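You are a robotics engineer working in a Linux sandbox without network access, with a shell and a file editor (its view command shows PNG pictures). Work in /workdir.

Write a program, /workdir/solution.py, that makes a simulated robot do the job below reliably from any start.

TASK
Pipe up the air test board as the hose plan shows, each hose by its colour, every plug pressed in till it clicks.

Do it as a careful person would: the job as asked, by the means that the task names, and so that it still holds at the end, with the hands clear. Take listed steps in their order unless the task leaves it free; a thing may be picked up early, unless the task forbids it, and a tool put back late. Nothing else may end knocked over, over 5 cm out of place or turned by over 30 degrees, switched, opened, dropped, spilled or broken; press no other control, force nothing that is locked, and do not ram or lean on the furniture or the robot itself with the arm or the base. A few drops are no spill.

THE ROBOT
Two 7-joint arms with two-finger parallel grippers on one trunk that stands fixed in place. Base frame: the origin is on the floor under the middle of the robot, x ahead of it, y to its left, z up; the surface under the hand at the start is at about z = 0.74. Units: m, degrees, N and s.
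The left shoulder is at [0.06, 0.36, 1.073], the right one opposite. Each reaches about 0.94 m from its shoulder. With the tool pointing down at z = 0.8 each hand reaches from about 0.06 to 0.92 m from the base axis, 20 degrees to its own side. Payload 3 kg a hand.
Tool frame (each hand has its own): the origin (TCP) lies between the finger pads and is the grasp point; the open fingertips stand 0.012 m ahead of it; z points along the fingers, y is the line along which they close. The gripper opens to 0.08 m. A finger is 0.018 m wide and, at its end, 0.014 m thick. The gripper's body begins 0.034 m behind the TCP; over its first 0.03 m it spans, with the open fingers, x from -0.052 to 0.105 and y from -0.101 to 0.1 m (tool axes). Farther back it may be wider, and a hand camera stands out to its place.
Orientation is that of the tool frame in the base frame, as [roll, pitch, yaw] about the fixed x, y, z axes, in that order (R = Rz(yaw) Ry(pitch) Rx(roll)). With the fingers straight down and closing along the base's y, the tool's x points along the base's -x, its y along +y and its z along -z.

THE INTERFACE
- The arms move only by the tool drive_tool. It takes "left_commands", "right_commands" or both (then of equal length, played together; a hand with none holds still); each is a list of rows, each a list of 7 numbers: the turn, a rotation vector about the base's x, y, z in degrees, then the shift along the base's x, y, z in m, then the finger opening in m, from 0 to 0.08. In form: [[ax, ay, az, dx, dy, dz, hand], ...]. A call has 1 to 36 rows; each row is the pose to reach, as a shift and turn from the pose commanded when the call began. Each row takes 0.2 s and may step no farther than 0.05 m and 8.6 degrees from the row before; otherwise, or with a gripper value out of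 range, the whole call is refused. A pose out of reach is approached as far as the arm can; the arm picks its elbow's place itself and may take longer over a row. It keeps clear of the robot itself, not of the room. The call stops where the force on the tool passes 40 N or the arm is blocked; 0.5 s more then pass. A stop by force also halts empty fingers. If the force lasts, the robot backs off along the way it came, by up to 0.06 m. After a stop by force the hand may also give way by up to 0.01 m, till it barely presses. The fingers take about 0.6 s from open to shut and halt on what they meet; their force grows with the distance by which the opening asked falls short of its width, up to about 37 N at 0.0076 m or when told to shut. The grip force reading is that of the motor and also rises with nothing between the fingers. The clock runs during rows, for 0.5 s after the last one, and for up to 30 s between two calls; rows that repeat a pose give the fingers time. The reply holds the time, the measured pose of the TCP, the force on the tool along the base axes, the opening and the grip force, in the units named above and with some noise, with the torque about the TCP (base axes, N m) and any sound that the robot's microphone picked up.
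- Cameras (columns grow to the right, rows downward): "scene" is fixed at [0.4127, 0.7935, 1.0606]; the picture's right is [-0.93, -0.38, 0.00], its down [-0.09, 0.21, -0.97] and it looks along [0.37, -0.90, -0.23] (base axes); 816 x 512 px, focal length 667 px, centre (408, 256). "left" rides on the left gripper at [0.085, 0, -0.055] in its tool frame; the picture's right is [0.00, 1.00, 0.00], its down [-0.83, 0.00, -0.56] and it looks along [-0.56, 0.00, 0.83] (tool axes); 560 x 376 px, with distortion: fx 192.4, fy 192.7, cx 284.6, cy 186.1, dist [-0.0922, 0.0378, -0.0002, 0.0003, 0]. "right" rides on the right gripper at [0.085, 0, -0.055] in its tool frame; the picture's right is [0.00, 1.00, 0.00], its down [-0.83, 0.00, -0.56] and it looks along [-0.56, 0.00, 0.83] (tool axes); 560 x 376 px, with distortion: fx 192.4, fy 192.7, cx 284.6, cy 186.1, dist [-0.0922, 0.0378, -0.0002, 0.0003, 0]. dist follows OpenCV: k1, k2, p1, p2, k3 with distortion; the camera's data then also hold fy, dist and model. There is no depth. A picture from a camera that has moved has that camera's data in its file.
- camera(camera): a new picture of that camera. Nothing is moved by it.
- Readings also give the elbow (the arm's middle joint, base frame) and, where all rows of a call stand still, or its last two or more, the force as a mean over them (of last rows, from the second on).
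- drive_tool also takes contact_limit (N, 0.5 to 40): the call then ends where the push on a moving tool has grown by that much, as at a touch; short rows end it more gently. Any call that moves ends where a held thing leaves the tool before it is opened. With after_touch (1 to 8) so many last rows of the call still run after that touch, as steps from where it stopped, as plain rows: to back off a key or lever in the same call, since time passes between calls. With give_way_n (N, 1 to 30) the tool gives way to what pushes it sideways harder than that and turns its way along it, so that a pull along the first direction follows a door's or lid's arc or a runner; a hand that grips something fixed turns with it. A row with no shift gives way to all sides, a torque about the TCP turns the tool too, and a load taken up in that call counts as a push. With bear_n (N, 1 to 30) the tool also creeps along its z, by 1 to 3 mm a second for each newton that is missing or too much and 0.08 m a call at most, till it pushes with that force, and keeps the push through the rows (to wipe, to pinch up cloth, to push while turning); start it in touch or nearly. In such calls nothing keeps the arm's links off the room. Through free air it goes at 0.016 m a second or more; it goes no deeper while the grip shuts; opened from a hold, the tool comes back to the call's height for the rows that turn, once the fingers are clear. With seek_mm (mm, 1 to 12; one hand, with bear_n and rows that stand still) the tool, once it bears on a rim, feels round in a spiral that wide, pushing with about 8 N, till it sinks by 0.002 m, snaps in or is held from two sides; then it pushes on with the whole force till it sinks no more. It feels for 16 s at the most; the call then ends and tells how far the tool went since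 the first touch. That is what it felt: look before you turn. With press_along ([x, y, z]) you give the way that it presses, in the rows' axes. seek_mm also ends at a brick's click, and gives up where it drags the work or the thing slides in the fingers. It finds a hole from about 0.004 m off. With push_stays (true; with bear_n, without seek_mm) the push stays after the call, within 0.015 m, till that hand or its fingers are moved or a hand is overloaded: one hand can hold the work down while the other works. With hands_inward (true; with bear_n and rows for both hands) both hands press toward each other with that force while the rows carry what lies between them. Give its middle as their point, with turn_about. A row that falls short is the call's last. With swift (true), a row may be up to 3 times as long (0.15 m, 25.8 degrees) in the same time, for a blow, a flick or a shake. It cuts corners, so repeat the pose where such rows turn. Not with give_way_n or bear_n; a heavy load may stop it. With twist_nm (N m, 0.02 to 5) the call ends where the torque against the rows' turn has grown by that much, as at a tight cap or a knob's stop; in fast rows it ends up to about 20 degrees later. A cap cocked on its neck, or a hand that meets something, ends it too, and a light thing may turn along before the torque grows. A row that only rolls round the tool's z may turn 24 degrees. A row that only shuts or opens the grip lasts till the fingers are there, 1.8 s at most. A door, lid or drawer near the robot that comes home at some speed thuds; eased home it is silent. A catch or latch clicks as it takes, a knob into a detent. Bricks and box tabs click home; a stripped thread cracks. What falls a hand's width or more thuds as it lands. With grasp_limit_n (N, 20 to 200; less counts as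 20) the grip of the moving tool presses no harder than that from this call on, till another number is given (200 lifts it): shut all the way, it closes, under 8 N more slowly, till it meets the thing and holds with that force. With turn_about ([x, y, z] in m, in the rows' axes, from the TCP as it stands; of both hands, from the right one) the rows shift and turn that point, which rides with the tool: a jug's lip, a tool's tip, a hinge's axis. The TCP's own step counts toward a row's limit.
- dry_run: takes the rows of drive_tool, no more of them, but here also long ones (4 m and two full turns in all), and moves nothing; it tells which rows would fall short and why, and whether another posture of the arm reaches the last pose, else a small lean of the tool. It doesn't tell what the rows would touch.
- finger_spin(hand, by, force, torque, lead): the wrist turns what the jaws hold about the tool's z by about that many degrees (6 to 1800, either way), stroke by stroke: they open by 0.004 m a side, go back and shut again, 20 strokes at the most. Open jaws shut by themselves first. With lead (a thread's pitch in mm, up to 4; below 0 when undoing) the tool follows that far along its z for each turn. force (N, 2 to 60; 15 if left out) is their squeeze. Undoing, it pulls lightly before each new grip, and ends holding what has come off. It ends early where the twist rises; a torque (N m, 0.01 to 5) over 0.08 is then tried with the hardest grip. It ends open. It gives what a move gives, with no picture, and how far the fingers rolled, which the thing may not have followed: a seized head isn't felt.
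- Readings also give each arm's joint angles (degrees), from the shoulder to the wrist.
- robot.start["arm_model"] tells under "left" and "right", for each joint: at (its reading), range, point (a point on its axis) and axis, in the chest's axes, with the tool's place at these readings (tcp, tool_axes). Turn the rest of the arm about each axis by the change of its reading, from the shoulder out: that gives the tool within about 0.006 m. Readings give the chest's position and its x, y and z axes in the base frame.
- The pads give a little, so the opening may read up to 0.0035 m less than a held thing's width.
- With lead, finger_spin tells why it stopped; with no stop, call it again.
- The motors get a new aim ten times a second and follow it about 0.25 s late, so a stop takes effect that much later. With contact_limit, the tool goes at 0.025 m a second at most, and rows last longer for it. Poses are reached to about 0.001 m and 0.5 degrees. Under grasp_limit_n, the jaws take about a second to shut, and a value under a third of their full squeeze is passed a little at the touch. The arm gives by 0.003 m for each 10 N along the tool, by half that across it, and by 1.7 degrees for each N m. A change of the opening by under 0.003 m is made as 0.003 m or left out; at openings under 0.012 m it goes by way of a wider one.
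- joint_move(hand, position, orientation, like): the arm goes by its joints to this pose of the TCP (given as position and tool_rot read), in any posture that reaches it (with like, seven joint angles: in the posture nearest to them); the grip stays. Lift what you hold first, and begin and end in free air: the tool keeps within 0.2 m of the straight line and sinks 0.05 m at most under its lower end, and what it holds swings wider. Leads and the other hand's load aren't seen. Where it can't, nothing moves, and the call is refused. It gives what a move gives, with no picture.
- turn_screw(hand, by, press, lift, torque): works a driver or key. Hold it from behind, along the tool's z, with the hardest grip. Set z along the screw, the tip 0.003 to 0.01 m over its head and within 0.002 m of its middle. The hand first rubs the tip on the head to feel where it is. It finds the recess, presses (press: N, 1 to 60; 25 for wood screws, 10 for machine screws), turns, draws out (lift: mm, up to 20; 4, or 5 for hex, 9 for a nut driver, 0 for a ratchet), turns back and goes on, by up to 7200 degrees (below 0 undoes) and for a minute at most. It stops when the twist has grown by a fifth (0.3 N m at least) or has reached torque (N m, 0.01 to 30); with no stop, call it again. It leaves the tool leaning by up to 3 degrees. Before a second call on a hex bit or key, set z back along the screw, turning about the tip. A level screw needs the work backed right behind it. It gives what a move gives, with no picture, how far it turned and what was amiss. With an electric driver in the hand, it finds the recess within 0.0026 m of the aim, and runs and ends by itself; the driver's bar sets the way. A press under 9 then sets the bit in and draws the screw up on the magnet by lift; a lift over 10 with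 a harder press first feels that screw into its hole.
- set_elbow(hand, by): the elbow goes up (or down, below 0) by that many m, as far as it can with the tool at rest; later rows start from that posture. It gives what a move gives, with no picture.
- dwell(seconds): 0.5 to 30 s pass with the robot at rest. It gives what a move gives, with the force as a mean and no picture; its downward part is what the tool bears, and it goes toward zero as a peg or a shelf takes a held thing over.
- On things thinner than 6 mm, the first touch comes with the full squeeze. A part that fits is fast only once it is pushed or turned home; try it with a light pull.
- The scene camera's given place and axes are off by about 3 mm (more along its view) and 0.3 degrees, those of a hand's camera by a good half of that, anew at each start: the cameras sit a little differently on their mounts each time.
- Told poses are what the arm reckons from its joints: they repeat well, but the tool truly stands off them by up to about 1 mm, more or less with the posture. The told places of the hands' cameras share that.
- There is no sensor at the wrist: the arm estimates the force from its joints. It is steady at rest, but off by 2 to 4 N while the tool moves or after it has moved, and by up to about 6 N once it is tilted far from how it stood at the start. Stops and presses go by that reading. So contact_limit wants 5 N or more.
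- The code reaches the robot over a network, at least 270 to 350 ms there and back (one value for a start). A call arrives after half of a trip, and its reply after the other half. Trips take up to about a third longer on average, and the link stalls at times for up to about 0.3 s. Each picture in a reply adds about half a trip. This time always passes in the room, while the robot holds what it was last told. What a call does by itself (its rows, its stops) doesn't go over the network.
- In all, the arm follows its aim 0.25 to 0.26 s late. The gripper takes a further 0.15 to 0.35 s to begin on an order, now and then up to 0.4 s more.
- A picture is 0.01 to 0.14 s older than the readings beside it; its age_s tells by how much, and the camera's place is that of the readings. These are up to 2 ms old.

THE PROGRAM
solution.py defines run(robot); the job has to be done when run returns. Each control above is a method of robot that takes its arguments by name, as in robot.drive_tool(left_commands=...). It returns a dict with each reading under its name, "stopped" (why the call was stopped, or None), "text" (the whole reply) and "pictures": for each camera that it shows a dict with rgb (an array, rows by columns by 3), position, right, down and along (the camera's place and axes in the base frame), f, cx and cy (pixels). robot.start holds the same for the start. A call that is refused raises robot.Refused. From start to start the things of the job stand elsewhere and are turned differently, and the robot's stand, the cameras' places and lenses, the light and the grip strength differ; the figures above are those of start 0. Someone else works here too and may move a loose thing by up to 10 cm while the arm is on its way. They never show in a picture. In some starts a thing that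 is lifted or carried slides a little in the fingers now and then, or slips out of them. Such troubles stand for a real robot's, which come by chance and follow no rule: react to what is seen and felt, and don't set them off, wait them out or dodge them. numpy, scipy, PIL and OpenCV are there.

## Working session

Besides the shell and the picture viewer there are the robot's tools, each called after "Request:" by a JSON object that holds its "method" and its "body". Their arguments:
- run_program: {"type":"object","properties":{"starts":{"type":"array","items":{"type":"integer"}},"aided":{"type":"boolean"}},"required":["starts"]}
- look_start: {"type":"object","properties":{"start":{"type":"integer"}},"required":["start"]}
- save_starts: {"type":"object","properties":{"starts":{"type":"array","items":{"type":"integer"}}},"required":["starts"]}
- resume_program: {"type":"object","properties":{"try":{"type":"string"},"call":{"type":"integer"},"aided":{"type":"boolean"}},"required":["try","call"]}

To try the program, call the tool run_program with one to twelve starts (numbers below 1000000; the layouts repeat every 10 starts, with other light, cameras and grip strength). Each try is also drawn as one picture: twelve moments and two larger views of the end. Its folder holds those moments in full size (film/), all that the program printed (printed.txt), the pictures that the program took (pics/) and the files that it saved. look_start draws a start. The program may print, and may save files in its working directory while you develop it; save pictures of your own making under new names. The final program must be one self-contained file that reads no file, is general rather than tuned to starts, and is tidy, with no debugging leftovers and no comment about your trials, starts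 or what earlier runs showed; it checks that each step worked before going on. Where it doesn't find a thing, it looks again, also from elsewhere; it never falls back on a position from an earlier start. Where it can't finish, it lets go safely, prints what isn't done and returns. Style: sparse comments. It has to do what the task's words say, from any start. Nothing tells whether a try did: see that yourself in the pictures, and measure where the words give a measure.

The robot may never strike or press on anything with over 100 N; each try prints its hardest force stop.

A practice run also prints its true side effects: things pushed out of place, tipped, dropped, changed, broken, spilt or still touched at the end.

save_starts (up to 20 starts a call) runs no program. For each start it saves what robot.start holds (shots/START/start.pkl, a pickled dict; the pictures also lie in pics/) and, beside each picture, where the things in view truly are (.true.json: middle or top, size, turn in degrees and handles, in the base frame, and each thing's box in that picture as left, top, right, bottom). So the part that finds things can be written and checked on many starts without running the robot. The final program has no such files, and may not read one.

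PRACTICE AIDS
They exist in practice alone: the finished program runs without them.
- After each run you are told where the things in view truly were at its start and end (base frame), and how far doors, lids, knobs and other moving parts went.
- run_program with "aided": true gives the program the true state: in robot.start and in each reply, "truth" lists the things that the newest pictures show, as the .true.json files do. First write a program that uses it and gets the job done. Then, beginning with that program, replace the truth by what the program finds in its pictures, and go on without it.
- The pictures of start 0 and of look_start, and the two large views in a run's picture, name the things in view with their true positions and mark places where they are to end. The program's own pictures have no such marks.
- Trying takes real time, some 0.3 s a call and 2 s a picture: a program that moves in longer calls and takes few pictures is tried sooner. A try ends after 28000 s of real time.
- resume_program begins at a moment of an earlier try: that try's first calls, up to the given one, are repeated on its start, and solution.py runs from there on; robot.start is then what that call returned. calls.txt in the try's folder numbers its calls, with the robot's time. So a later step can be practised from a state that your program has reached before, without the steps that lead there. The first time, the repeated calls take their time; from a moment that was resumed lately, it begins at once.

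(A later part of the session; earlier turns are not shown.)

```bash
cd /workdir && sed -n 262,305p src/d_job.py; cat src/b_vision.py
```

```text
    def watch(self, hand, at):
        """Bring the free hand's camera to where it sees this hand's plug from the side."""
        other = OTHER[hand]
        p = self.beside(hand, self.hands.pose(hand), at)
        if not self.held[other] and span_of(self.hands.pose(other), p, 0.03, 10) > 1:
            with contextlib.suppress(OutOfReach):
                self.move({other: leaning(shifted(p, 0.08 * Z + 0.07 * SIDE[other] * Y), 15), "grip": {other: 0.08}},
                          {other: p, "step": 0.02, "wait": 1})

    def port_yaw(self, hand, name, plug):
        """The heading with the most room at the port, or None if this grip leaves none."""
        options = []
        inward = -SIDE[hand] * (40 if self.link[0] == "red" else 25 if is_far(name) else 10)
        for yaw in range(-40, 41, 5):
            p = carrying(plug.at, self.board.port(name) + SEAT * Z, self.board.yaw + yaw, grip_angle(plug))
            room = self.room(p, LOOSE, self.seated - {name})
            if room > 4:
                options.append((min(room, 12) - 0.08 * abs(yaw - inward), p))
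        for _, p in sorted(options, key=lambda o: -o[0]):
            if self.arms[hand].reaches(self.arms[hand].eased(shifted(p, 0.15 * Z)), shifted(p, 0.11 * Z), p):
                return p[3]
        return None

    def pivot(self, hand):
        """Swing the plug into line with the fingers by pushing its stem against a block."""
        plug, board, angle = self.held[hand], self.board, 15
        swung = Plug(plug.at + 0.0105 * (grip_axis(angle) - plug.axis), grip_axis(angle), plug.score)
        face, middle, top = ANVIL[1], PORTS["P"][1], ANVIL[5]
        start = carrying(tip_of(plug), board.at(face + 8, middle, top - 8), board.yaw, 10)
        end = carrying(tip_of(swung), board.at(face + 1, middle, top - 8), board.yaw, 10)
        self.bring(hand, shifted(start, 0.035 * Z), board.at(face, middle))
        clear = shifted(end, 0.008 * board.axes[:, 0])
        self.move({hand: start, "step": 0.012}, {hand: end, "step": 0.004, "wait": 2},
                  {hand: clear}, {hand: shifted(clear, 0.04 * Z)})
        self.held[hand] = swung

    def measure(self, hand, name):
        """See how the plug sits in the fingers, against the port mouths round it."""
        colour, port, plug = self.link[0], self.board.port(name), self.held[hand]
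        views = [anchor(self.hands.look(h), self.board, PORTS.keys() - self.seated, port) for h in HANDS]
        at, axes = self.hands.measured(hand)
        firm = firmness(axes.T, (0.003, 0.001, 0.003)), firmness(axes.T, (0.12, 0.005, 0.12))
        fits = []
        for slide, swing in itertools.product((0, 0.005, -0.005), (0, 18, -18, 40)):

class View:
    """A picture with its camera; `blinds` are the places, axes and openings of the hands in it."""

    def __init__(self, picture, hand=None, blinds=()):
        self.hand, self.blinds = hand, blinds
        rgb = picture["rgb"].astype(np.float32)
        cast = np.median(rgb[::4, ::4] / (rgb[::4, ::4].mean(2, keepdims=True) + 1), (0, 1))
        self.rgb = rgb / np.clip(cast / cast.mean(), 0.85, 1.15)
        self.grey, self.value = self.rgb.mean(2), self.rgb.max(2)
        self.focal = np.array([picture["f"], picture.get("fy", picture["f"])])
        self.centre = np.array([picture["cx"], picture["cy"]])
        self.dist = np.array(picture.get("dist", np.zeros(5)), float)
        u, _, v = np.linalg.svd(np.array([picture[k] for k in ("right", "down", "along")], float))
        self.at, self.axes = self.told = np.array(picture["position"], float), u @ v
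        self.tints = {}

    def correct(self, error, sway=np.zeros(6)):
        at, axes = self.told
        self.at = at + axes.T @ error[:3] + sway[:3]
        self.axes = turned(error[3:]) @ axes @ turned(sway[3:])
        return self

    def project(self, points):
        c = (points - self.at) @ self.axes.T
        depth = np.maximum(c[..., 2], 0.01)
        x, y = c[..., 0] / depth, c[..., 1] / depth
        k1, k2, p1, p2, k3 = self.dist
        r2 = np.minimum(x * x + y * y, 4.0)
        k = 1 + r2 * (k1 + r2 * (k2 + r2 * k3))
        u = x * k + 2 * p1 * x * y + p2 * (r2 + 2 * x * x)
        v = y * k + 2 * p2 * x * y + p1 * (r2 + 2 * y * y)
        return np.where(c[..., 2:] > 0.01, np.stack([u, v], -1) * self.focal + self.centre, -99.0)

    def sample(self, image, points):
        return pixels(image, self.project(points))

    def sees(self, points):
        """Whether points lie in the picture and clear of the hands."""
        uv = self.project(points)
        seen = np.all((uv > 3) & (uv < np.array(self.grey.shape[::-1]) - 4), -1)
        for at, axes, opening in self.blinds:
            eye, ends = (self.at - at) @ axes, (points - at) @ axes
            for box in hand_boxes(opening)[:5] * MM:
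                cuts = (box.reshape(3, 2) + [-0.0013, 0.0013] - eye[:, None]) / (ends - eye + 1e-9)[..., None]
                seen &= cuts.min(-1).max(-1).clip(0) > cuts.max(-1).min(-1).clip(None, 1)
        return seen

    def tint(self, colour):
        """How much of that colour each pixel holds: 0 for all greys."""
        if colour not in self.tints:
            r, g, b = np.moveaxis(self.rgb, 2, 0)
            if colour == "blue":
                tint = np.minimum(b - r, np.minimum(2.8 * (g - r), 2.6 * (b - g)))
            elif colour == "yellow":
                tint = np.minimum(r, g) - b
            else:
                tint = r - np.maximum(g, b) - 2 * np.maximum(g - b - 0.1 * r, 0)
            self.tints[colour] = tint
        return self.tints[colour]

    def purity(self, colour):
        """About 1 on a hose or plug of that colour, whatever the light."""
        return self.tint(colour) / (0.62 * self.value + 8)


def pixels(image, uv):
    flat = uv.reshape(-1, uv.shape[-2], 2).astype(np.float32)
    return cv2.remap(image, flat, None, cv2.INTER_LINEAR).reshape(uv.shape[:-1])


def hand_boxes(opening):
    """The hand as boxes in mm along the tool's axes: fingers, body, cable box, wrist."""
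    g = opening / 2 / MM
    return np.array([
        (-9, 9, g, g + 14.5, -9, 12), (-9, 9, -g - 14.5, -g, -9, 12),
        (-10, 10, g + 4, g + 26, -34, -14), (-10, 10, -g - 26, -g - 4, -34, -14),
        (-22, 22, -101, 100, -60, -34), (-31, 31, -101, 100, -100, -60),
        (-52, -22, -18, 18, -90, -44), (-45, 45, -45, 45, -260, -100),
    ])


def spot_board(views):
    """Rough place of the board, from the pattern of its dark port mouths."""
    xs, ys = np.arange(0.42, 1.04, MM), np.arange(-0.5, 0.5, MM)
    plane = grid(Z * (TABLE + PORT_HEIGHT), X, Y, xs, ys)
    rim = [(round(5 * np.cos(a)), round(5 * np.sin(a))) for a in np.arange(12) * np.pi / 6]
    dark = np.zeros(plane.shape[:2], np.float32)
    for view in views:
        level = cv2.GaussianBlur(np.log(view.sample(view.value, plane) + 20), (0, 0), 1.0)
        hole = np.min([np.roll(level, step, (0, 1)) for step in rim], 0) - level
        dark = np.maximum(dark, cv2.dilate(hole.clip(0, 0.3), np.ones((5, 5))))
    best = (-1, None)
    for yaw in range(-25, 26):
        steps = np.round(np.array(list(PORTS.values())) @ turned(Z * np.radians(yaw))[:2, :2].T).astype(int)
        total = sum(dark[110 + u:400 + u, 240 + v:760 + v] for u, v in steps)
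        total = cv2.GaussianBlur(total, (0, 0), 1.5)
        i, j = np.unravel_index(total.argmax(), total.shape)
        if total[i, j] > best[0]:
            best = total[i, j], Board(xs[110 + i], ys[240 + j], TABLE + PORT_HEIGHT, yaw)
    return best[1]


def find_mouth(view, at, reach):
    """The pixel of the open port mouth near `at`, or None."""
    sight = view.at - at
    if not view.sees(at) or sight[2] < 0.33 * np.linalg.norm(sight) or np.linalg.norm(sight) > 0.33:
        return None
    step, half = 0.25 * MM, 22
    radius = np.hypot(*np.mgrid[-half:half + 1, -half:half + 1]) * step
    pattern = np.clip((radius - 0.0031) / 0.0008 + 0.5, 0, 1).astype(np.float32)
    n = round(reach / step)
    span = np.arange(-n - half, n + half + 1) * step
    patch = view.sample(view.grey, grid(at, X, Y, span, span))
    match = cv2.matchTemplate(patch, pattern, cv2.TM_CCOEFF_NORMED, mask=np.float32(radius < 0.0056))
    match = np.nan_to_num(match, posinf=0, neginf=0)
    i, j = np.unravel_index(match.argmax(), match.shape)
    if match[i, j] < 0.82 or min(i, j) == 0 or max(i, j) == 2 * n:
        return None
    di, dj = [(a - c) / (2 * (a + c - 2 * b) - 1e-9) for a, b, c in (match[i - 1:i + 2, j], match[i, j - 1:j + 2])]
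    return view.project(at + np.array([i + di - n, j + dj - n, 0]) * step)


def find_mouths(view, board, names, reach):
    found = {name: find_mouth(view, board.port(name), reach) for name in names}
    return {name: uv for name, uv in found.items() if uv is not None}


def adjust(views, board, errors, reach):
    """Fit the board's place and the two cameras' mounting errors to the port mouths seen."""
    seen = [find_mouths(view.correct(errors[view.hand]), board, PORTS, reach) for view in views]
    spread = np.r_[0.05, 0.05, 0.002, 0.1, ([0.0015] * 3 + [0.003] * 3) * 2, ([0.0004] * 3 + [0.001] * 3) * len(views)]
    first = np.r_[board.origin, np.radians(board.yaw), np.zeros(len(spread) - 4)]
    first[2] = TABLE + PORT_HEIGHT

    def unpack(x):
        x = first + x * spread
        return Board(*x[:3], np.degrees(x[3])), dict(zip(HANDS, x[4:16].reshape(2, 6))), x[16:].reshape(-1, 6)

    def misfit(x):
        guess, mounts, sways = unpack(x)
        rows = [x]
        for view, mouths, sway in zip(views, seen, sways):
            if mouths:
                view.correct(mounts[view.hand], sway)
                off = view.project(np.array([guess.port(n) for n in mouths])) - list(mouths.values())
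                rows.append(np.arcsinh(off.ravel() / 0.15))
        return np.concatenate(rows)

    fit = least_squares(misfit, np.zeros(len(spread)), max_nfev=25)
    good = np.sum(np.abs(fit.fun[len(spread):]).reshape(-1, 2).max(1) < 2)
    board, errors, _ = unpack(fit.x)
    for view in views:
        view.correct(errors[view.hand])
    return board, errors, good


def anchor(view, board, names, near):
    """Shift the camera so that the port mouths round a place fall where the picture has them."""
    rows, wants = [np.eye(3) / 0.0008], [np.zeros(3)]
    for name, uv in find_mouths(view, board, names, 0.003).items():
        at = board.port(name)
        weight = 1 / (0.2 + 3 * np.linalg.norm(at - near))
        rows.append((view.project(at - np.eye(3) * 1e-5) - view.project(at)).T / 1e-5 * weight)
        wants.append((uv - view.project(at)) * weight)
    view.at = view.at + np.linalg.lstsq(np.vstack(rows), np.concatenate(wants), rcond=None)[0]
    return view


def spot_sign(views, board):
    """Place of the hose plan, from the pattern of its white port circles."""
    spots = []
    for view in views:
        level = np.log(view.rgb.min(2) + 10)
        spots.append((cv2.GaussianBlur(level, (0, 0), 1.6) - cv2.GaussianBlur(level, (0, 0), 3.5)).clip(-0.1, 0.1))

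    def search(at, yaw, reach, step, turns):
        span = np.arange(-reach, reach + step / 2, step)
        feet = grid(at, X, Y, span[np.abs(span) < 0.15], span)
        for turn in turns:
            sign = Sign(0, 0, yaw + turn)
            total = sum(view.sample(spot, feet + sign.port(n)) for view, spot in zip(views, spots) for n in PORTS)
            yield total.max(), Sign(*feet[np.unravel_index(total.argmax(), total.shape)][:2], sign.yaw)

    rough = sorted(search(board.at(290, 0) * [1, 1, 0], 0, 0.3, 0.004, range(-36, 37, 2)), key=lambda f: -f[0])
    fine = (found for _, sign in rough[:4]
            for found in search(sign.origin * [1, 1, 0], sign.yaw, 0.006, MM, np.arange(-2, 2.1, 0.5)))
    return max(fine, key=lambda f: f[0])[1]


def read_plan(views, sign):
    """The drawn lines as (colour, first port, second port), in the order of work."""
    lines = []
    for ends in itertools.combinations(PORTS, 2):
        a, b = sign.port(ends[0]), sign.port(ends[1])
        way, length = unit(b - a), np.linalg.norm(b - a)
        across = np.cross(way, sign.axes[:, 2])
        strip = grid(a, way, across, np.arange(0.01, length - 0.01, 0.002), np.arange(-2, 3) * MM)
        for colour in COLOURS:
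            drawn = np.max([view.sample(view.purity(colour), strip).max(1) for view in views], 0)
            lines.append((np.mean(drawn > 0.2), colour, *sorted(ends, key=PORTS.get, reverse=True)))
    plan = []
    for share, colour, first, second in sorted(lines, reverse=True):
        if share > 0.6 and not any(first in link or second in link for link in plan):
            plan.append((colour, first, second))
    return sorted(plan, key=lambda link: list(PORTS).index(link[1]))


def outline(view, at, axis):
    """Points round the barrel's silhouette, with their outward normals in the picture."""
    across = unit(np.cross(axis, view.at - at))
    angles = np.linspace(0, 2 * np.pi, 48, endpoint=False)[:, None]
    ring = np.cos(angles) * across + np.sin(angles) * np.cross(across, axis)
    points = np.concatenate([at + along * axis + radius * ring for along, radius in RIMS])
    hull = cv2.convexHull(view.project(points).astype(np.float32), returnPoints=False).ravel()
    points = points[np.r_[hull, hull[0]]]
    edges = np.diff(view.project(points), axis=0)
    lengths = np.linalg.norm(edges, axis=1) + 1e-9
    run = np.r_[0, np.cumsum(lengths)]
    stops = (np.arange(72) + 0.5) / 72 * run[-1]
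    normals = (edges[:, ::-1] * [1, -1] / lengths[:, None])[np.searchsorted(run, stops) - 1]
    points = np.stack([np.interp(stops, run, column) for column in points.T], 1)
    sides = np.abs((points - at) @ across) > 0.003
    points, normals = points[sides], normals[sides]
    front = unit(np.cross(across, axis) + np.linspace(-0.3, 0.3, 5)[:, None] * across)
    for way, rims in BANDS:
        normal = way * unit(view.project(at + MM * axis) - view.project(at))
        edge = max((at + along * axis + radius * front for along, radius in rims),
                   key=lambda arc: view.project(arc[2]) @ normal)
        points, normals = np.r_[points, edge], np.r_[normals, [normal] * len(edge)]
    seen = view.sees(points)
    return points[seen], normals[seen]


def find_edges(view, colour, uv, normals, reach):
    """How far along each normal the colour ends, and how sharply."""
    steps = np.arange(-reach - 1, reach + 1.01, 0.25)
    profile = pixels(view.tint(colour), uv[:, None] + steps[:, None] * normals[:, None]).clip(0)
    drop, steps = profile[:, :-8] - profile[:, 8:], steps[4:-4]
    peak = (drop * np.exp(-0.3 * (steps / reach) ** 2)).argmax(1)
    top = drop[np.arange(len(uv)), peak]
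    near = np.abs(steps - steps[peak][:, None]) < 1.3
    share = near * (drop - 0.6 * top[:, None]).clip(0) + 1e-9
    return (share * steps).sum(1) / share.sum(1), top / (np.percentile(profile.max(1), 70) + 10)


def fit_plug(views, colour, plug, firm_at, firm_axis, reach=0.004):
    """Fit the barrel's outline to the pictures; the `firm` matrices weigh moves from the guess."""
    at, axis, score = plug.at, plug.axis, 0.0
    for share in (1, 1, 0.6, 0.4, 0.25, 0.15, 0.1, 0.1):
        # Unknowns: shift, turn, and how many pixels the blur eats off the outline.
        prior = np.zeros((8, 7))
        prior[:3, :3], prior[3:6, 3:6] = firm_at, firm_axis @ np.cross(np.eye(3), axis).T
        prior[6, 3:6], prior[7, 6] = 100 * axis, 20
        rows, wants = [prior], [firm_at @ (plug.at - at), firm_axis @ (plug.axis - axis), [0, 20 * 0.24]]
        scores = []
        for view in views:
            points, normals = outline(view, at, axis)
            if len(points) < 8:
                continue
            uv = view.project(points)
            span = max(2.0, share * reach * view.focal[0] / np.linalg.norm(view.at - at))
            off, sharp = find_edges(view, colour, uv, normals, span)
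            slope = np.stack([((view.project(points + e * 1e-5) - uv) * normals).sum(1) / 1e-5 for e in np.eye(3)], 1)
            weight = np.clip((sharp - 0.15) / 0.25, 0, 1) / np.hypot(1, (off + 0.24) / (0.25 * span)) / 0.4
            rows.append(np.c_[slope, np.cross(points - at, slope), -np.ones(len(off))] * weight[:, None])
            wants.append(off * weight)
            core = at + np.linspace(-0.013, 0.006, 9)[:, None] * axis
            shown = view.sees(core)
            filled = np.mean(view.sample(view.purity(colour), core)[shown] > 0.45) if shown.any() else 1
            scores.append(filled * np.mean((sharp > 0.2) & (np.abs(off + 0.24) < 0.7)))
        step = np.linalg.lstsq(np.vstack(rows), np.concatenate(wants), rcond=None)[0]
        at, axis, score = at + step[:3], turned(step[3:6]) @ axis, np.mean(scores or [0])
    return Plug(at, axis, score)


def height_over(views, colour, port):
    """How far a plug stands over its seat in this port; 0 if it can't be seen.

    The search goes by its upper edges, since a pinched hose may look like the barrel's lower end."""
    heights, seat = np.arange(-8, 29) * 0.25 * MM, port + SEAT * Z
    match = np.zeros(len(heights))
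    for view in views:
        points, normals = outline(view, seat, -Z)
        if len(points):
            uv = view.project(points + heights[:, None, None] * Z)
            inside, outside = (pixels(view.purity(colour), uv + way * normals).clip(0.15, 0.8) for way in (-1.3, 0.9))
            match += (inside - outside).clip(0) @ (points[:, 2] > seat[2] + 0.011)
    upright = firmness(np.eye(3), (0.0005, 0.0005, 0.002)), firmness(np.eye(3), (0.01, 0.01, 0.01))
    fit = fit_plug(views, colour, Plug(seat + heights[match.argmax()] * Z, -Z, 0), *upright, 0.0015)
    return (fit.at - seat)[2] if fit.score > 0.25 else 0


def centred(view, colour, plug, side):
    """The plug shifted along `side` to the middle of its barrel in the picture."""
    span = np.linspace(-0.012, 0.012, 97)
    barrel = grid(plug.at, plug.axis, side, np.arange(-14, 8) * MM, span)
    cover = view.sample(view.purity(colour), barrel).clip(0.3, 0.6) - 0.3
    return plug._replace(at=plug.at + np.median(cover @ span / (cover.sum(1) + 1e-6)).clip(-0.002, 0.002) * side)


def firmness(axes, spreads):
    return np.array(axes) / np.array(spreads)[:, None]


def barrels(view, colour, plane, least, most):
    """Barrel-like blobs on a plane of 1 mm cells: (place, way of the tip, half width in mm)."""
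    mask = np.float32(view.sample(view.purity(colour), plane) > 0.5)
    depth = cv2.distanceTransform(np.uint8(mask), cv2.DIST_L2, 5)
    bulk = cv2.GaussianBlur(depth, (0, 0), 2.5)
    peaks = np.argwhere((bulk == cv2.dilate(bulk, np.ones((9, 9)))) & (depth >= least) & (depth < most))
    along, aside = np.mgrid[-36:28, -13:14].reshape(2, -1).astype(float)
    wide = np.abs(aside)
    zones = (((along > -14) & (along < 14) & (wide < 6), 1.0), ((np.abs(along) < 12) & (wide > 9), -0.5),
             ((along > 18) & (wide < 6), -0.5), ((along < -25) & (wide < 4), 0.6))
    pattern = sum(zone * weight / zone.sum() for zone, weight in zones)
    angles = np.radians(np.arange(0, 360, 6))[:, None]
    rows, columns = along * np.cos(angles) - aside * np.sin(angles), along * np.sin(angles) + aside * np.cos(angles)
    found = []
    for i, j in peaks:
        scale = np.clip(depth[i, j] / 7.3, 0.75, 1.35)
        k = (pixels(mask, np.stack([j + columns * scale, i + rows * scale], -1)) @ pattern).argmax()
        way = np.cos(angles[k]) * (plane[1, 0] - plane[0, 0]) + np.sin(angles[k]) * (plane[0, 1] - plane[0, 0])
        found.append((plane[i, j] + 4 * way * scale, unit(way), depth[i, j]))
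    return found


def distinct(plugs):
    kept = []
    for plug in sorted(plugs, key=lambda p: -p.score):
        if all(np.linalg.norm(plug.at - other.at) > 0.012 for other in kept):
            kept.append(plug)
    return kept


def table_plane(around, reach, height):
    span = np.arange(-reach, reach, MM)
    return grid(np.r_[around[:2], TABLE + height], X, Y, span, span)


def lying_plugs(view, colour, around, reach):
    level = firmness(np.eye(3), (0.02, 0.02, 0.0008)), firmness(np.eye(3), (0.5, 0.5, 0.02))
    fits = []
    for at, way, width in barrels(view, colour, table_plane(around, reach, 0.007), 5, 17):
        # A wide blob may be two plugs side by side.
        for aside in (0, 0.007, -0.007) if width > 9 else (0,):
            fits.append(fit_plug([view], colour, Plug(at + aside * np.cross(Z, way), way, 0), *level))
    return distinct(plug for plug in fits if plug.score > 0.7)


def hanging_plugs(view, colour, around, reach):
    span, sight = np.arange(-reach, reach, MM), unit((around - view.at) * [1, 1, 0])
    loose = firmness(np.eye(3), (0.03, 0.03, 0.03)), firmness(np.eye(3), (0.15, 0.15, 0.15))
    fits = []
    for at, way, width in barrels(view, colour, grid(around, np.cross(sight, Z), Z, span, span), 4.5, 13):
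        at, ways = view.at + (at - view.at) * 7.3 / width, (-Z, way if way[2] < 0.3 else -way)
        for way, toward in itertools.product(ways, (0, 0.7, -0.7)):
            fit = fit_plug([view], colour, Plug(at, unit(way + toward * sight), 0), *loose)
            fits.append(fit._replace(score=fit.score - 0.1 * (1 + fit.axis[2])))
            if fits[-1].score > 0.9:
                break
    return distinct(plug for plug in fits if plug.score > 0.6 and np.linalg.norm(plug.at - around) < 1.3 * reach)


def uncovered(view, colour, plug):
    """The share of a lying hose that shows, from this plug on, before something covers it."""
    plane = table_plane(plug.at - 0.08 * plug.axis, 0.12, 0.003)
    mask = view.sample(view.purity(colour), plane) > 0.4
    labels = cv2.connectedComponents(np.uint8(mask))[1]
    root = mask & (np.linalg.norm(plane - (plug.at - 0.036 * plug.axis), axis=2) < 0.008)
    return min(1, np.isin(labels, labels[root]).sum() / (6000 * HANG[colour]))
```

```bash
cd /workdir && cat src/a_geometry.py src/c_motion.py
```

```text
"""Pipe up the air test board.

One hand lifts a hose by a plug, the other catches the plug that dangles, and each presses its
plug home: first the cylinder end, then the valve end.

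A pose is (x, y, z, yaw, lean): the fingers close level, and point `lean` degrees from straight
down toward the heading `yaw`. A held plug stands upright when the lean equals its grip angle.
"""
import contextlib
import functools
import itertools
import re
from collections import Counter, namedtuple

import cv2
import numpy as np
from scipy.optimize import least_squares
from scipy.spatial.transform import Rotation

HANDS = ("left", "right")
OTHER = {"left": "right", "right": "left"}
SIDE = {"left": 1, "right": -1}
COLOURS = ("blue", "yellow", "red")
X, Y, Z = np.eye(3)
MM = 0.001
TABLE = 0.74

# The board's make, in mm from the mouth of port 1 B. The cylinders' ports stand in the order of
# work: from the middle outward, so that slack hoses do not settle on a port that is still to do.
PORT_HEIGHT = 0.058
PORTS = {
    "SLIDE OUT": (148, 20), "SLIDE BACK": (148, -22), "GATE OUT": (148, 140),
    "PUSHER OUT": (148, -100), "PUSHER BACK": (148, -142), "GATE BACK": (148, 98),
    "1 A": (42, 0), "2 A": (42, -56), "3 A": (42, -112),
    "1 B": (0, 0), "2 B": (0, -56), "3 B": (0, -112),
    "AIR": (20, 136), "P": (20, 66),
}
PLATE = (-48, 201, -192, 177, -58, -47)
ANVIL = (-13, 41, 46, 84, -58, -9)
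BLOCKS = (
    PLATE, ANVIL, (-35, 55, -131, 22, -58, -9), (-25, 60, 110, 157, -58, -8),
    (121, 162, -178, 156, -58, -9),
)
SHEET = (0, 302, -211, 211, -150, 0)

# The plug's make, along its axis from the middle: tip, and the barrel's rims with their radii.
TIP = 0.0235
RIMS = ((0.0095, 0.0061), (0.0084, 0.007), (-0.0145, 0.007), (-0.0171, 0.005))
# Where colour meets metal, by the way to the metal and the rims that may form the edge.
BANDS = ((1, (*RIMS[:2], (0.0095, 0.003))), (-1, (*RIMS[2:], (-0.0171, 0.004))), (1, ((-TIP, 0.0033),)))
SEAT = 0.010
GRIP = np.array([-0.001, 0, 0.012])
FINGERTIP = np.array([0.009, 0, 0.012])
HANG = {"blue": 0.26, "yellow": 0.26, "red": 0.145}
LOOSE = 0.024
GENTLE = 15

Plug = namedtuple("Plug", "at axis score")


class Trouble(Exception):
    """A step did not work out."""


class OutOfReach(Trouble):
    """A hand fell short of its pose."""


def unit(v):
    return v / (np.linalg.norm(v, axis=-1, keepdims=True) + 1e-12)


def heading(yaw):
    return np.array([np.cos(np.radians(yaw)), np.sin(np.radians(yaw)), 0.0])


def yaw_of(v):
    return np.degrees(np.arctan2(v[1], v[0]))


def turned(vector):
    return cv2.Rodrigues(np.asarray(vector, float))[0]


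def turn_of(matrix):
    return Rotation.from_matrix(matrix).as_rotvec()


def pose(at, yaw, lean):
    return np.array([*at, yaw, lean], float)


def shifted(p, by):
    return p + np.r_[by, 0, 0]


def axes_of(p):
    lean = np.radians(p[4])
    z = heading(p[3]) * np.sin(lean) - Z * np.cos(lean)
    y = heading(p[3] + 90)
    return np.stack([np.cross(y, z), y, z], 1)


def carrying(point, at, yaw, lean):
    """The pose that brings a point of the tool to a place."""
    p = pose(at, yaw, lean)
    return shifted(p, -axes_of(p) @ point)


def leaning(p, lean):
    return np.r_[p[:4], lean]


def wound(hand, yaw):
    """The heading as the wrist of that hand can wind to it."""
    return SIDE[hand] * ((SIDE[hand] * yaw + 150) % 360 - 150)


def grip_axis(angle):
    return np.array([np.sin(np.radians(angle)), 0.0, np.cos(np.radians(angle))])


def grip_angle(plug):
    return np.degrees(np.arctan2(plug.axis[0], plug.axis[2]))


def slant_of(plug, yaw):
    """By how many degrees a hanging plug points toward that heading."""
    return np.degrees(np.arctan2(plug.axis @ heading(yaw), -plug.axis[2]))


def tip_of(plug):
    return plug.at + TIP * plug.axis


def is_far(name):
    return PORTS[name][0] > 100


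def grid(origin, across, up, us, vs):
    return origin + us[:, None, None] * across + vs[None, :, None] * up


class Board:
    def __init__(self, x, y, z, yaw, tilt=0):
        self.origin = np.array([x, y, z])
        self.yaw = yaw
        self.axes = turned(Z * np.radians(yaw)) @ turned(-Y * np.radians(tilt))

    def at(self, x, y, z=0):
        return self.origin + self.axes @ np.array([x, y, z]) * MM

    def port(self, name):
        return self.at(*PORTS[name])

    def local(self, points):
        return (points - self.origin) @ self.axes / MM


class Sign(Board):
    """The hose plan, a drawing of the board on a leaning sheet; the origin is its foot."""

    def __init__(self, x, y, yaw):
        super().__init__(x, y, TABLE + 0.002, yaw, 60)

    def port(self, name):
        return self.at(*(PORTS[name] * np.array([0.9, 1.072]) + [92.7, 5.9]))


class Arm:
    """The arm's kinematics, to tell beforehand which poses it reaches."""

    def __init__(self, start, hand):
        model, chest = start["arm_model"][hand], np.array(start["chest position"])
        self.zero, self.limits = np.radians(model["at"]), np.radians(model["range"])
        self.points, self.axes = np.array(model["point"]) + chest, unit(np.array(model["axis"]))
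        u, _, v = np.linalg.svd(np.array(model["tool_axes"]).T)
        self.tool = np.array(model["tcp"]) + chest, u @ v
        self.home = pose((0.69, 0.46 * SIDE[hand], 1.03), 0, 0)
        self.posture = self.follow(self.zero, steps([pose(self.tool[0], 0, 0), self.home]))

    def forward(self, joints):
        turn, shift, points, axes = np.eye(3), np.zeros(3), [], []
        for point, axis, angle in zip(self.points, self.axes, joints - self.zero):
            points.append(turn @ point + shift)
            axes.append(turn @ axis)
            turn = turn @ turned(axis * angle)
            shift = points[-1] - turn @ point
        at = turn @ self.tool[0] + shift
        return at, turn @ self.tool[1], np.vstack([np.cross(axes, at - np.array(points)).T, np.transpose(axes)])

    def follow(self, joints, path):
        """The joint angles at the end of the path; None if it leads out of reach."""
        low, high = self.limits.T + np.radians([[3], [-3]])
        low[3] = np.radians(40)
        for p in path:
            for _ in range(4):
                at, axes, slope = self.forward(joints)
                error = np.r_[p[:3] - at, cv2.Rodrigues(axes_of(p) @ axes.T)[0].ravel()]
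                change = np.zeros(7)
                for _ in range(2):
                    free = slope * ((joints + change).clip(low, high) == joints + change)
                    change = (joints + change).clip(low, high) - joints
                    change += free.T @ np.linalg.solve(free @ free.T + 1e-4 * np.eye(6), error - slope @ change)
                joints = (joints + change).clip(low, high)
            if np.linalg.norm(error) > 0.004:
                return None
        return joints

    def reaches(self, *poses):
        return self.follow(self.posture, steps([self.home, *poses], 0.05, 10)) is not None

    def eased(self, p):
        """The pose with a lean at which the wrist travels easily."""
        return leaning(p, np.clip(15 + 220 * (np.linalg.norm((p[:3] - self.points[0])[:2]) - 0.74), 15, 45))


def span_of(a, b, step, turn):
    return max(np.linalg.norm(b[:3] - a[:3]) / step, np.linalg.norm(b[3:] - a[3:]) / turn)


def steps(poses, step=0.02, turn=5):
    path = []
    for a, b in zip(poses, poses[1:]):
        count = max(1, int(np.ceil(span_of(a, b, step, turn))))
        path += [a + (b - a) * k / count for k in range(1, count + 1)]
    return path


@functools.lru_cache
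def hand_shell(opening):
    """Points on the hand's surface, in the tool's axes."""
    points = []
    for box in hand_boxes(opening):
        pitch = 3.5 if box[1] < 11 and box[0] > -11 else 7 if box[4] > -100 else 14
        lines = [np.linspace(a, b, int((b - a) / pitch) + 2) for a, b in box.reshape(3, 2)]
        cells = np.stack(np.meshgrid(*lines), -1).reshape(-1, 3)
        points.append(cells[np.any((cells == box[::2]) | (cells == box[1::2]), 1)])
    for a, b in (((75, -58), (93, -46)), ((93, -46), (109, -66)), ((109, -66), (92, -80)), ((75, -58), (30, -90))):
        points += [[(x, y, z) for y in (-12.5, -6, 0, 6, 12.5)] for x, z in np.linspace(a, b, 7)]
    return np.concatenate(points) * MM


def box_gap(points, boxes):
    """Least distance of the points from the boxes; below 0 inside."""
    boxes = np.array(boxes, float)
    out = np.maximum(boxes[:, ::2] - points[:, None], points[:, None] - boxes[:, 1::2])
    return np.min(np.linalg.norm(out.clip(0), axis=2) + out.max(2).clip(None, 0))


def hands_gap(*hands):
    """Least distance in mm between two hands, each given as (pose, opening)."""
    hands = [(p, round(max(opening, 0.013), 3)) for p, opening in hands]
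    return min(box_gap((hand_shell(mine)[::3] @ axes_of(p).T + p[:3] - q[:3]) @ axes_of(q) / MM,
                       [*hand_boxes(theirs), (30, 109, -13, 13, -95, -46)])
               for (p, mine), (q, theirs) in itertools.permutations(hands))


class Hands:
    """Both hands: their commanded poses, what they hold, and their cameras."""

    def __init__(self, robot):
        self.robot, self.reading = robot, robot.start
        self.arms = {h: Arm(robot.start, h) for h in HANDS}
        self.aim = {h: self.measured(h) for h in HANDS}
        self.opening = {h: min(0.08, self.width(h)) for h in HANDS}
        self.held = dict.fromkeys(HANDS)
        self.heard = Counter()
        self.errors = {h: np.zeros(6) for h in HANDS}

    def measured(self, hand):
        axes = Rotation.from_euler("xyz", self.reading[hand + "_tool_rot"], degrees=True).as_matrix()
        return np.array(self.reading[hand + "_position"]), axes

    def width(self, hand):
        return self.reading[hand + "_grip_width"]

    def force(self, hand):
        return np.array(self.reading[hand + "_contact_force"])

    def joints(self, hand):
        return np.radians(self.reading[hand + "_joint angles"])

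    def pose(self, hand):
        at, axes = self.aim[hand]
        yaw = wound(hand, yaw_of(np.cross(axes[:, 1], Z)))
        return pose(at, yaw, np.degrees(np.arctan2(axes[:, 2] @ heading(yaw), -axes[2, 2])))

    def resync(self, hand):
        """After a stop the arm's aim is only roughly known: take it from where the hand rests."""
        (at, axes), (aim, aim_axes) = self.measured(hand), self.aim[hand]
        if np.linalg.norm(at - aim) > 0.0016 or np.linalg.norm(turn_of(axes @ aim_axes.T)) > 0.02:
            self.aim[hand] = at, axes

    def look(self, hand):
        picture = self.robot.camera(camera=hand)["pictures"][hand]
        self.resync(hand)
        blinds = [(*self.measured(h), self.width(h)) for h in HANDS]
        return View(picture, hand, blinds).correct(self.errors[hand])

    def move(self, *legs, feel=None):
        """Run the legs one after the other; with `feel`, stop at a push of so many N. A leg maps hands to
        poses, and may give `step` (m a row), `smooth`, `grip` (hand: opening) and `wait` (rows at its end)."""
        now, grips, rows = {h: self.pose(h) for h in HANDS}, dict(self.opening), []
        used = [h for h in HANDS if any(h in leg or h in leg.get("grip", ()) for leg in legs)]
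        for leg in legs:
            grips = {**grips, **leg.get("grip", {})}
            to = {h: leg.get(h, now[h]) for h in used}
            span = max(span_of(now[h], to[h], leg.get("step", 0.04), 7) for h in used)
            smooth = leg.get("smooth", False)
            count = max(1, int(np.ceil(span * (1.5 if smooth else 1))))
            for k in [*range(1, count + 1), *[count] * leg.get("wait", 0)]:
                share = 3 * (k / count) ** 2 - 2 * (k / count) ** 3 if smooth else k / count
                rows.append({h: (now[h] + (to[h] - now[h]) * share, grips[h]) for h in used})
            now.update(to)
        self.check_path(rows)
        while rows:
            rows = self.send(rows, {"contact_limit": feel} if feel else {})

    def check_path(self, rows):
        hands = {h: (self.pose(h), self.opening[h]) for h in HANDS}
        least = min(5, hands_gap(*hands.values()) - 1)
        for row in rows:
            hands.update(row)
            if hands_gap(*hands.values()) < least:
                raise OutOfReach("the hands would meet")

    def send(self, rows, limits):
        """Drive as many of the rows as fit in one call, and give back the rest."""
        commands = {h: [np.zeros(7)] for h in rows[0]}
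        count = 0
        for row in rows[:36]:
            new = {h: np.r_[np.degrees(turn_of(axes_of(p) @ self.aim[h][1].T)), p[:3] - self.aim[h][0], grip]
                   for h, (p, grip) in row.items()}
            if count and any(np.linalg.norm((new[h] - commands[h][-1])[:3]) > 8.4 for h in row):
                break
            for h in row:
                commands[h].append(new[h])
            count += 1
        commands = {h + "_commands": np.array(c[1:]).tolist() for h, c in commands.items()}
        self.take(self.robot.drive_tool(**commands, **limits))
        stopped, short = self.reading["stopped"], []
        for h, (p, grip) in rows[count - 1].items():
            if "out of reach" in self.reading["text"] and np.linalg.norm(self.measured(h)[0] - p[:3]) > 0.002:
                short.append(h)
            self.aim[h] = self.measured(h) if stopped or h in short else (p[:3], axes_of(p))
            self.opening[h] = 0.0 if self.held[h] else min(0.08, self.width(h)) if stopped else grip
        self.check_grips()
        if stopped:
            raise Trouble(stopped)
        if short:
            raise OutOfReach(f"the {short[0]} hand fell short")
        return rows[count:]

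    def take(self, reading):
        self.reading = reading
        for line in reading["text"].split("\n"):
            if line.startswith("heard"):
                self.heard.update(re.findall(r"\w+", line))

    def check_grips(self):
        """A grip with score 0 still holds the hose, but not squarely by a plug."""
        before = dict(self.held)
        for h, grip in before.items():
            if grip and self.width(h) < 0.0012:
                self.held[h] = None
            elif grip and grip.score and not 0.0105 < self.width(h) < 0.015:
                self.held[h] = grip._replace(score=0)
        if any(self.held[h] is not before[h] for h in HANDS):
            raise Trouble("a plug slipped in the fingers")

    def flipped(self, hand):
        """Whether the wrist has rolled over, so that straight moves run it against its stop."""
        roll, bend = np.degrees(self.joints(hand)[4:6])
        return abs(roll) > 100 and bend < 15

    def unwind(self, hand):
        """Go home by the joints, if the elbow and wrist are not in their usual posture."""
        arm = self.arms[hand]
        if np.abs(self.joints(hand) - arm.posture).max() > np.radians(12):
            self.take(self.robot.joint_move(hand=hand, position=arm.home[:3].tolist(), orientation=[180, 0, 180],
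                                            like=np.degrees(arm.posture).tolist()))
            self.aim[hand] = self.measured(hand)
```

```bash
cd /workdir && rm -f v/a.png; ls runs/048_start149 | head -20; ls runs/048_start149 | grep -c pkl; cat dev/see4.py; cat dev/w.py; python3 dev/see4.py 2 1.5 048_start149:239 048_start149:243 048_start149:248 048_start149:250 048_start149:252 048_start149:281
```

```text
calls.txt
film
film.png
log.txt
m0036.pkl
m0049.pkl
m0082.pkl
m0094.pkl
m0127.pkl
m0140.pkl
m0171.pkl
m0183.pkl
m0214.pkl
m0228.pkl
pics
printed.txt
s0000.pkl
s0012.pkl
s0020.pkl
s0030.pkl
239
# see4.py cols scale run:call ...  whole views, upright
exec(open('dev/w.py').read())
ims=[]; sc=float(sys.argv[2])
for a in sys.argv[3:]:
    run,n=a.split(':'); run=glob.glob('runs/'+run+'*')[0]; fs=sorted(f for f in glob.glob(run+'/v*.pkl') if int(f[-8:-4])>=int(n))
    if not fs: continue
    D=load(fs[0]); v=as_view(D['view']); im=img(v,sc)[::-1,::-1].copy()
    cv2.putText(im,f"{run[9:]}:{int(fs[0][-8:-4])} {v.hand} {D['step']}",(4,14),0,0.5,(0,255,0),1); ims.append(im)
tile(ims,int(sys.argv[1]))
import sys,pickle,time,glob,json
exec(''.join(open(f).read() for f in sorted(glob.glob('src/[a-e]_*.py'))))
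np.set_printoptions(precision=2,suppress=True,linewidth=170)
def load(f): return pickle.load(open(f,'rb'))
def as_view(d):
    v=View.__new__(View); vars(v).update(d); v.rgb=np.float32(v.rgb); v.grey=v.rgb.mean(2); v.value=v.rgb.max(2); v.tints={}
    if 'blinds' not in d: v.blinds=[(*d['tool'],d['opening'])]
    return v
def survey(k):
    D=load(f'runs/011_start{k}/look.pkl'); return [as_view(d) for d in D['views']],D
def img(view,sc=1): return cv2.resize(view.rgb.clip(0,255).astype(np.uint8),None,fx=sc,fy=sc,interpolation=cv2.INTER_CUBIC)
def dots(im,view,pts,sc=1,col=(0,255,0),r=1.5):
    for u in (view.project(np.array(pts).reshape(-1,3))+0.5)*sc-0.5: cv2.circle(im,tuple(int(round(x*16)) for x in u),int(r*16),col,-1,cv2.LINE_AA,4)
    return im
def draw(view,plugs,sc=1,im=None):
    im=img(view,sc) if im is None else im
    for p in plugs:
        pts,n=outline(view,p.at,p.axis)
        if len(pts): dots(im,view,pts,sc,r=0.5)
        u=(view.project(tip_of(p))+0.5)*sc-0.5; cv2.circle(im,tuple(int(round(x)) for x in u),2,(255,0,255),-1); cv2.putText(im,'%.2f'%p.score,tuple(int(x) for x in u),0,0.4,(255,255,255))
    return im
def tile(ims,cols,out='v/a.png'):
    H=max(i.shape[0] for i in ims);W=max(i.shape[1] for i in ims); rows=(len(ims)+cols-1)//cols
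    o=np.zeros((H*rows,W*cols,3),np.uint8)
    for k,i in enumerate(ims): o[k//cols*H:k//cols*H+i.shape[0],k%cols*W:k%cols*W+i.shape[1]]=i
    cv2.imwrite(out,o[...,::-1])
def fitted(k):
    vs,D=survey(k); b,E=load('v/boards.pkl')[k]
    return [v.correct(E[v.hand]) for v in vs],Board(*b['origin'],b['yaw']),E

class Fake:
    Refused=KeyError
    def __init__(s,k): s.start=load(f'shots/{k}/start.pkl')
def job_of(k):
    j=Job(Fake(k)); vs,j.board,j.hands.errors=fitted(k); j.sign=Sign(*load('v/signs.pkl')[k]); return j,vs
```

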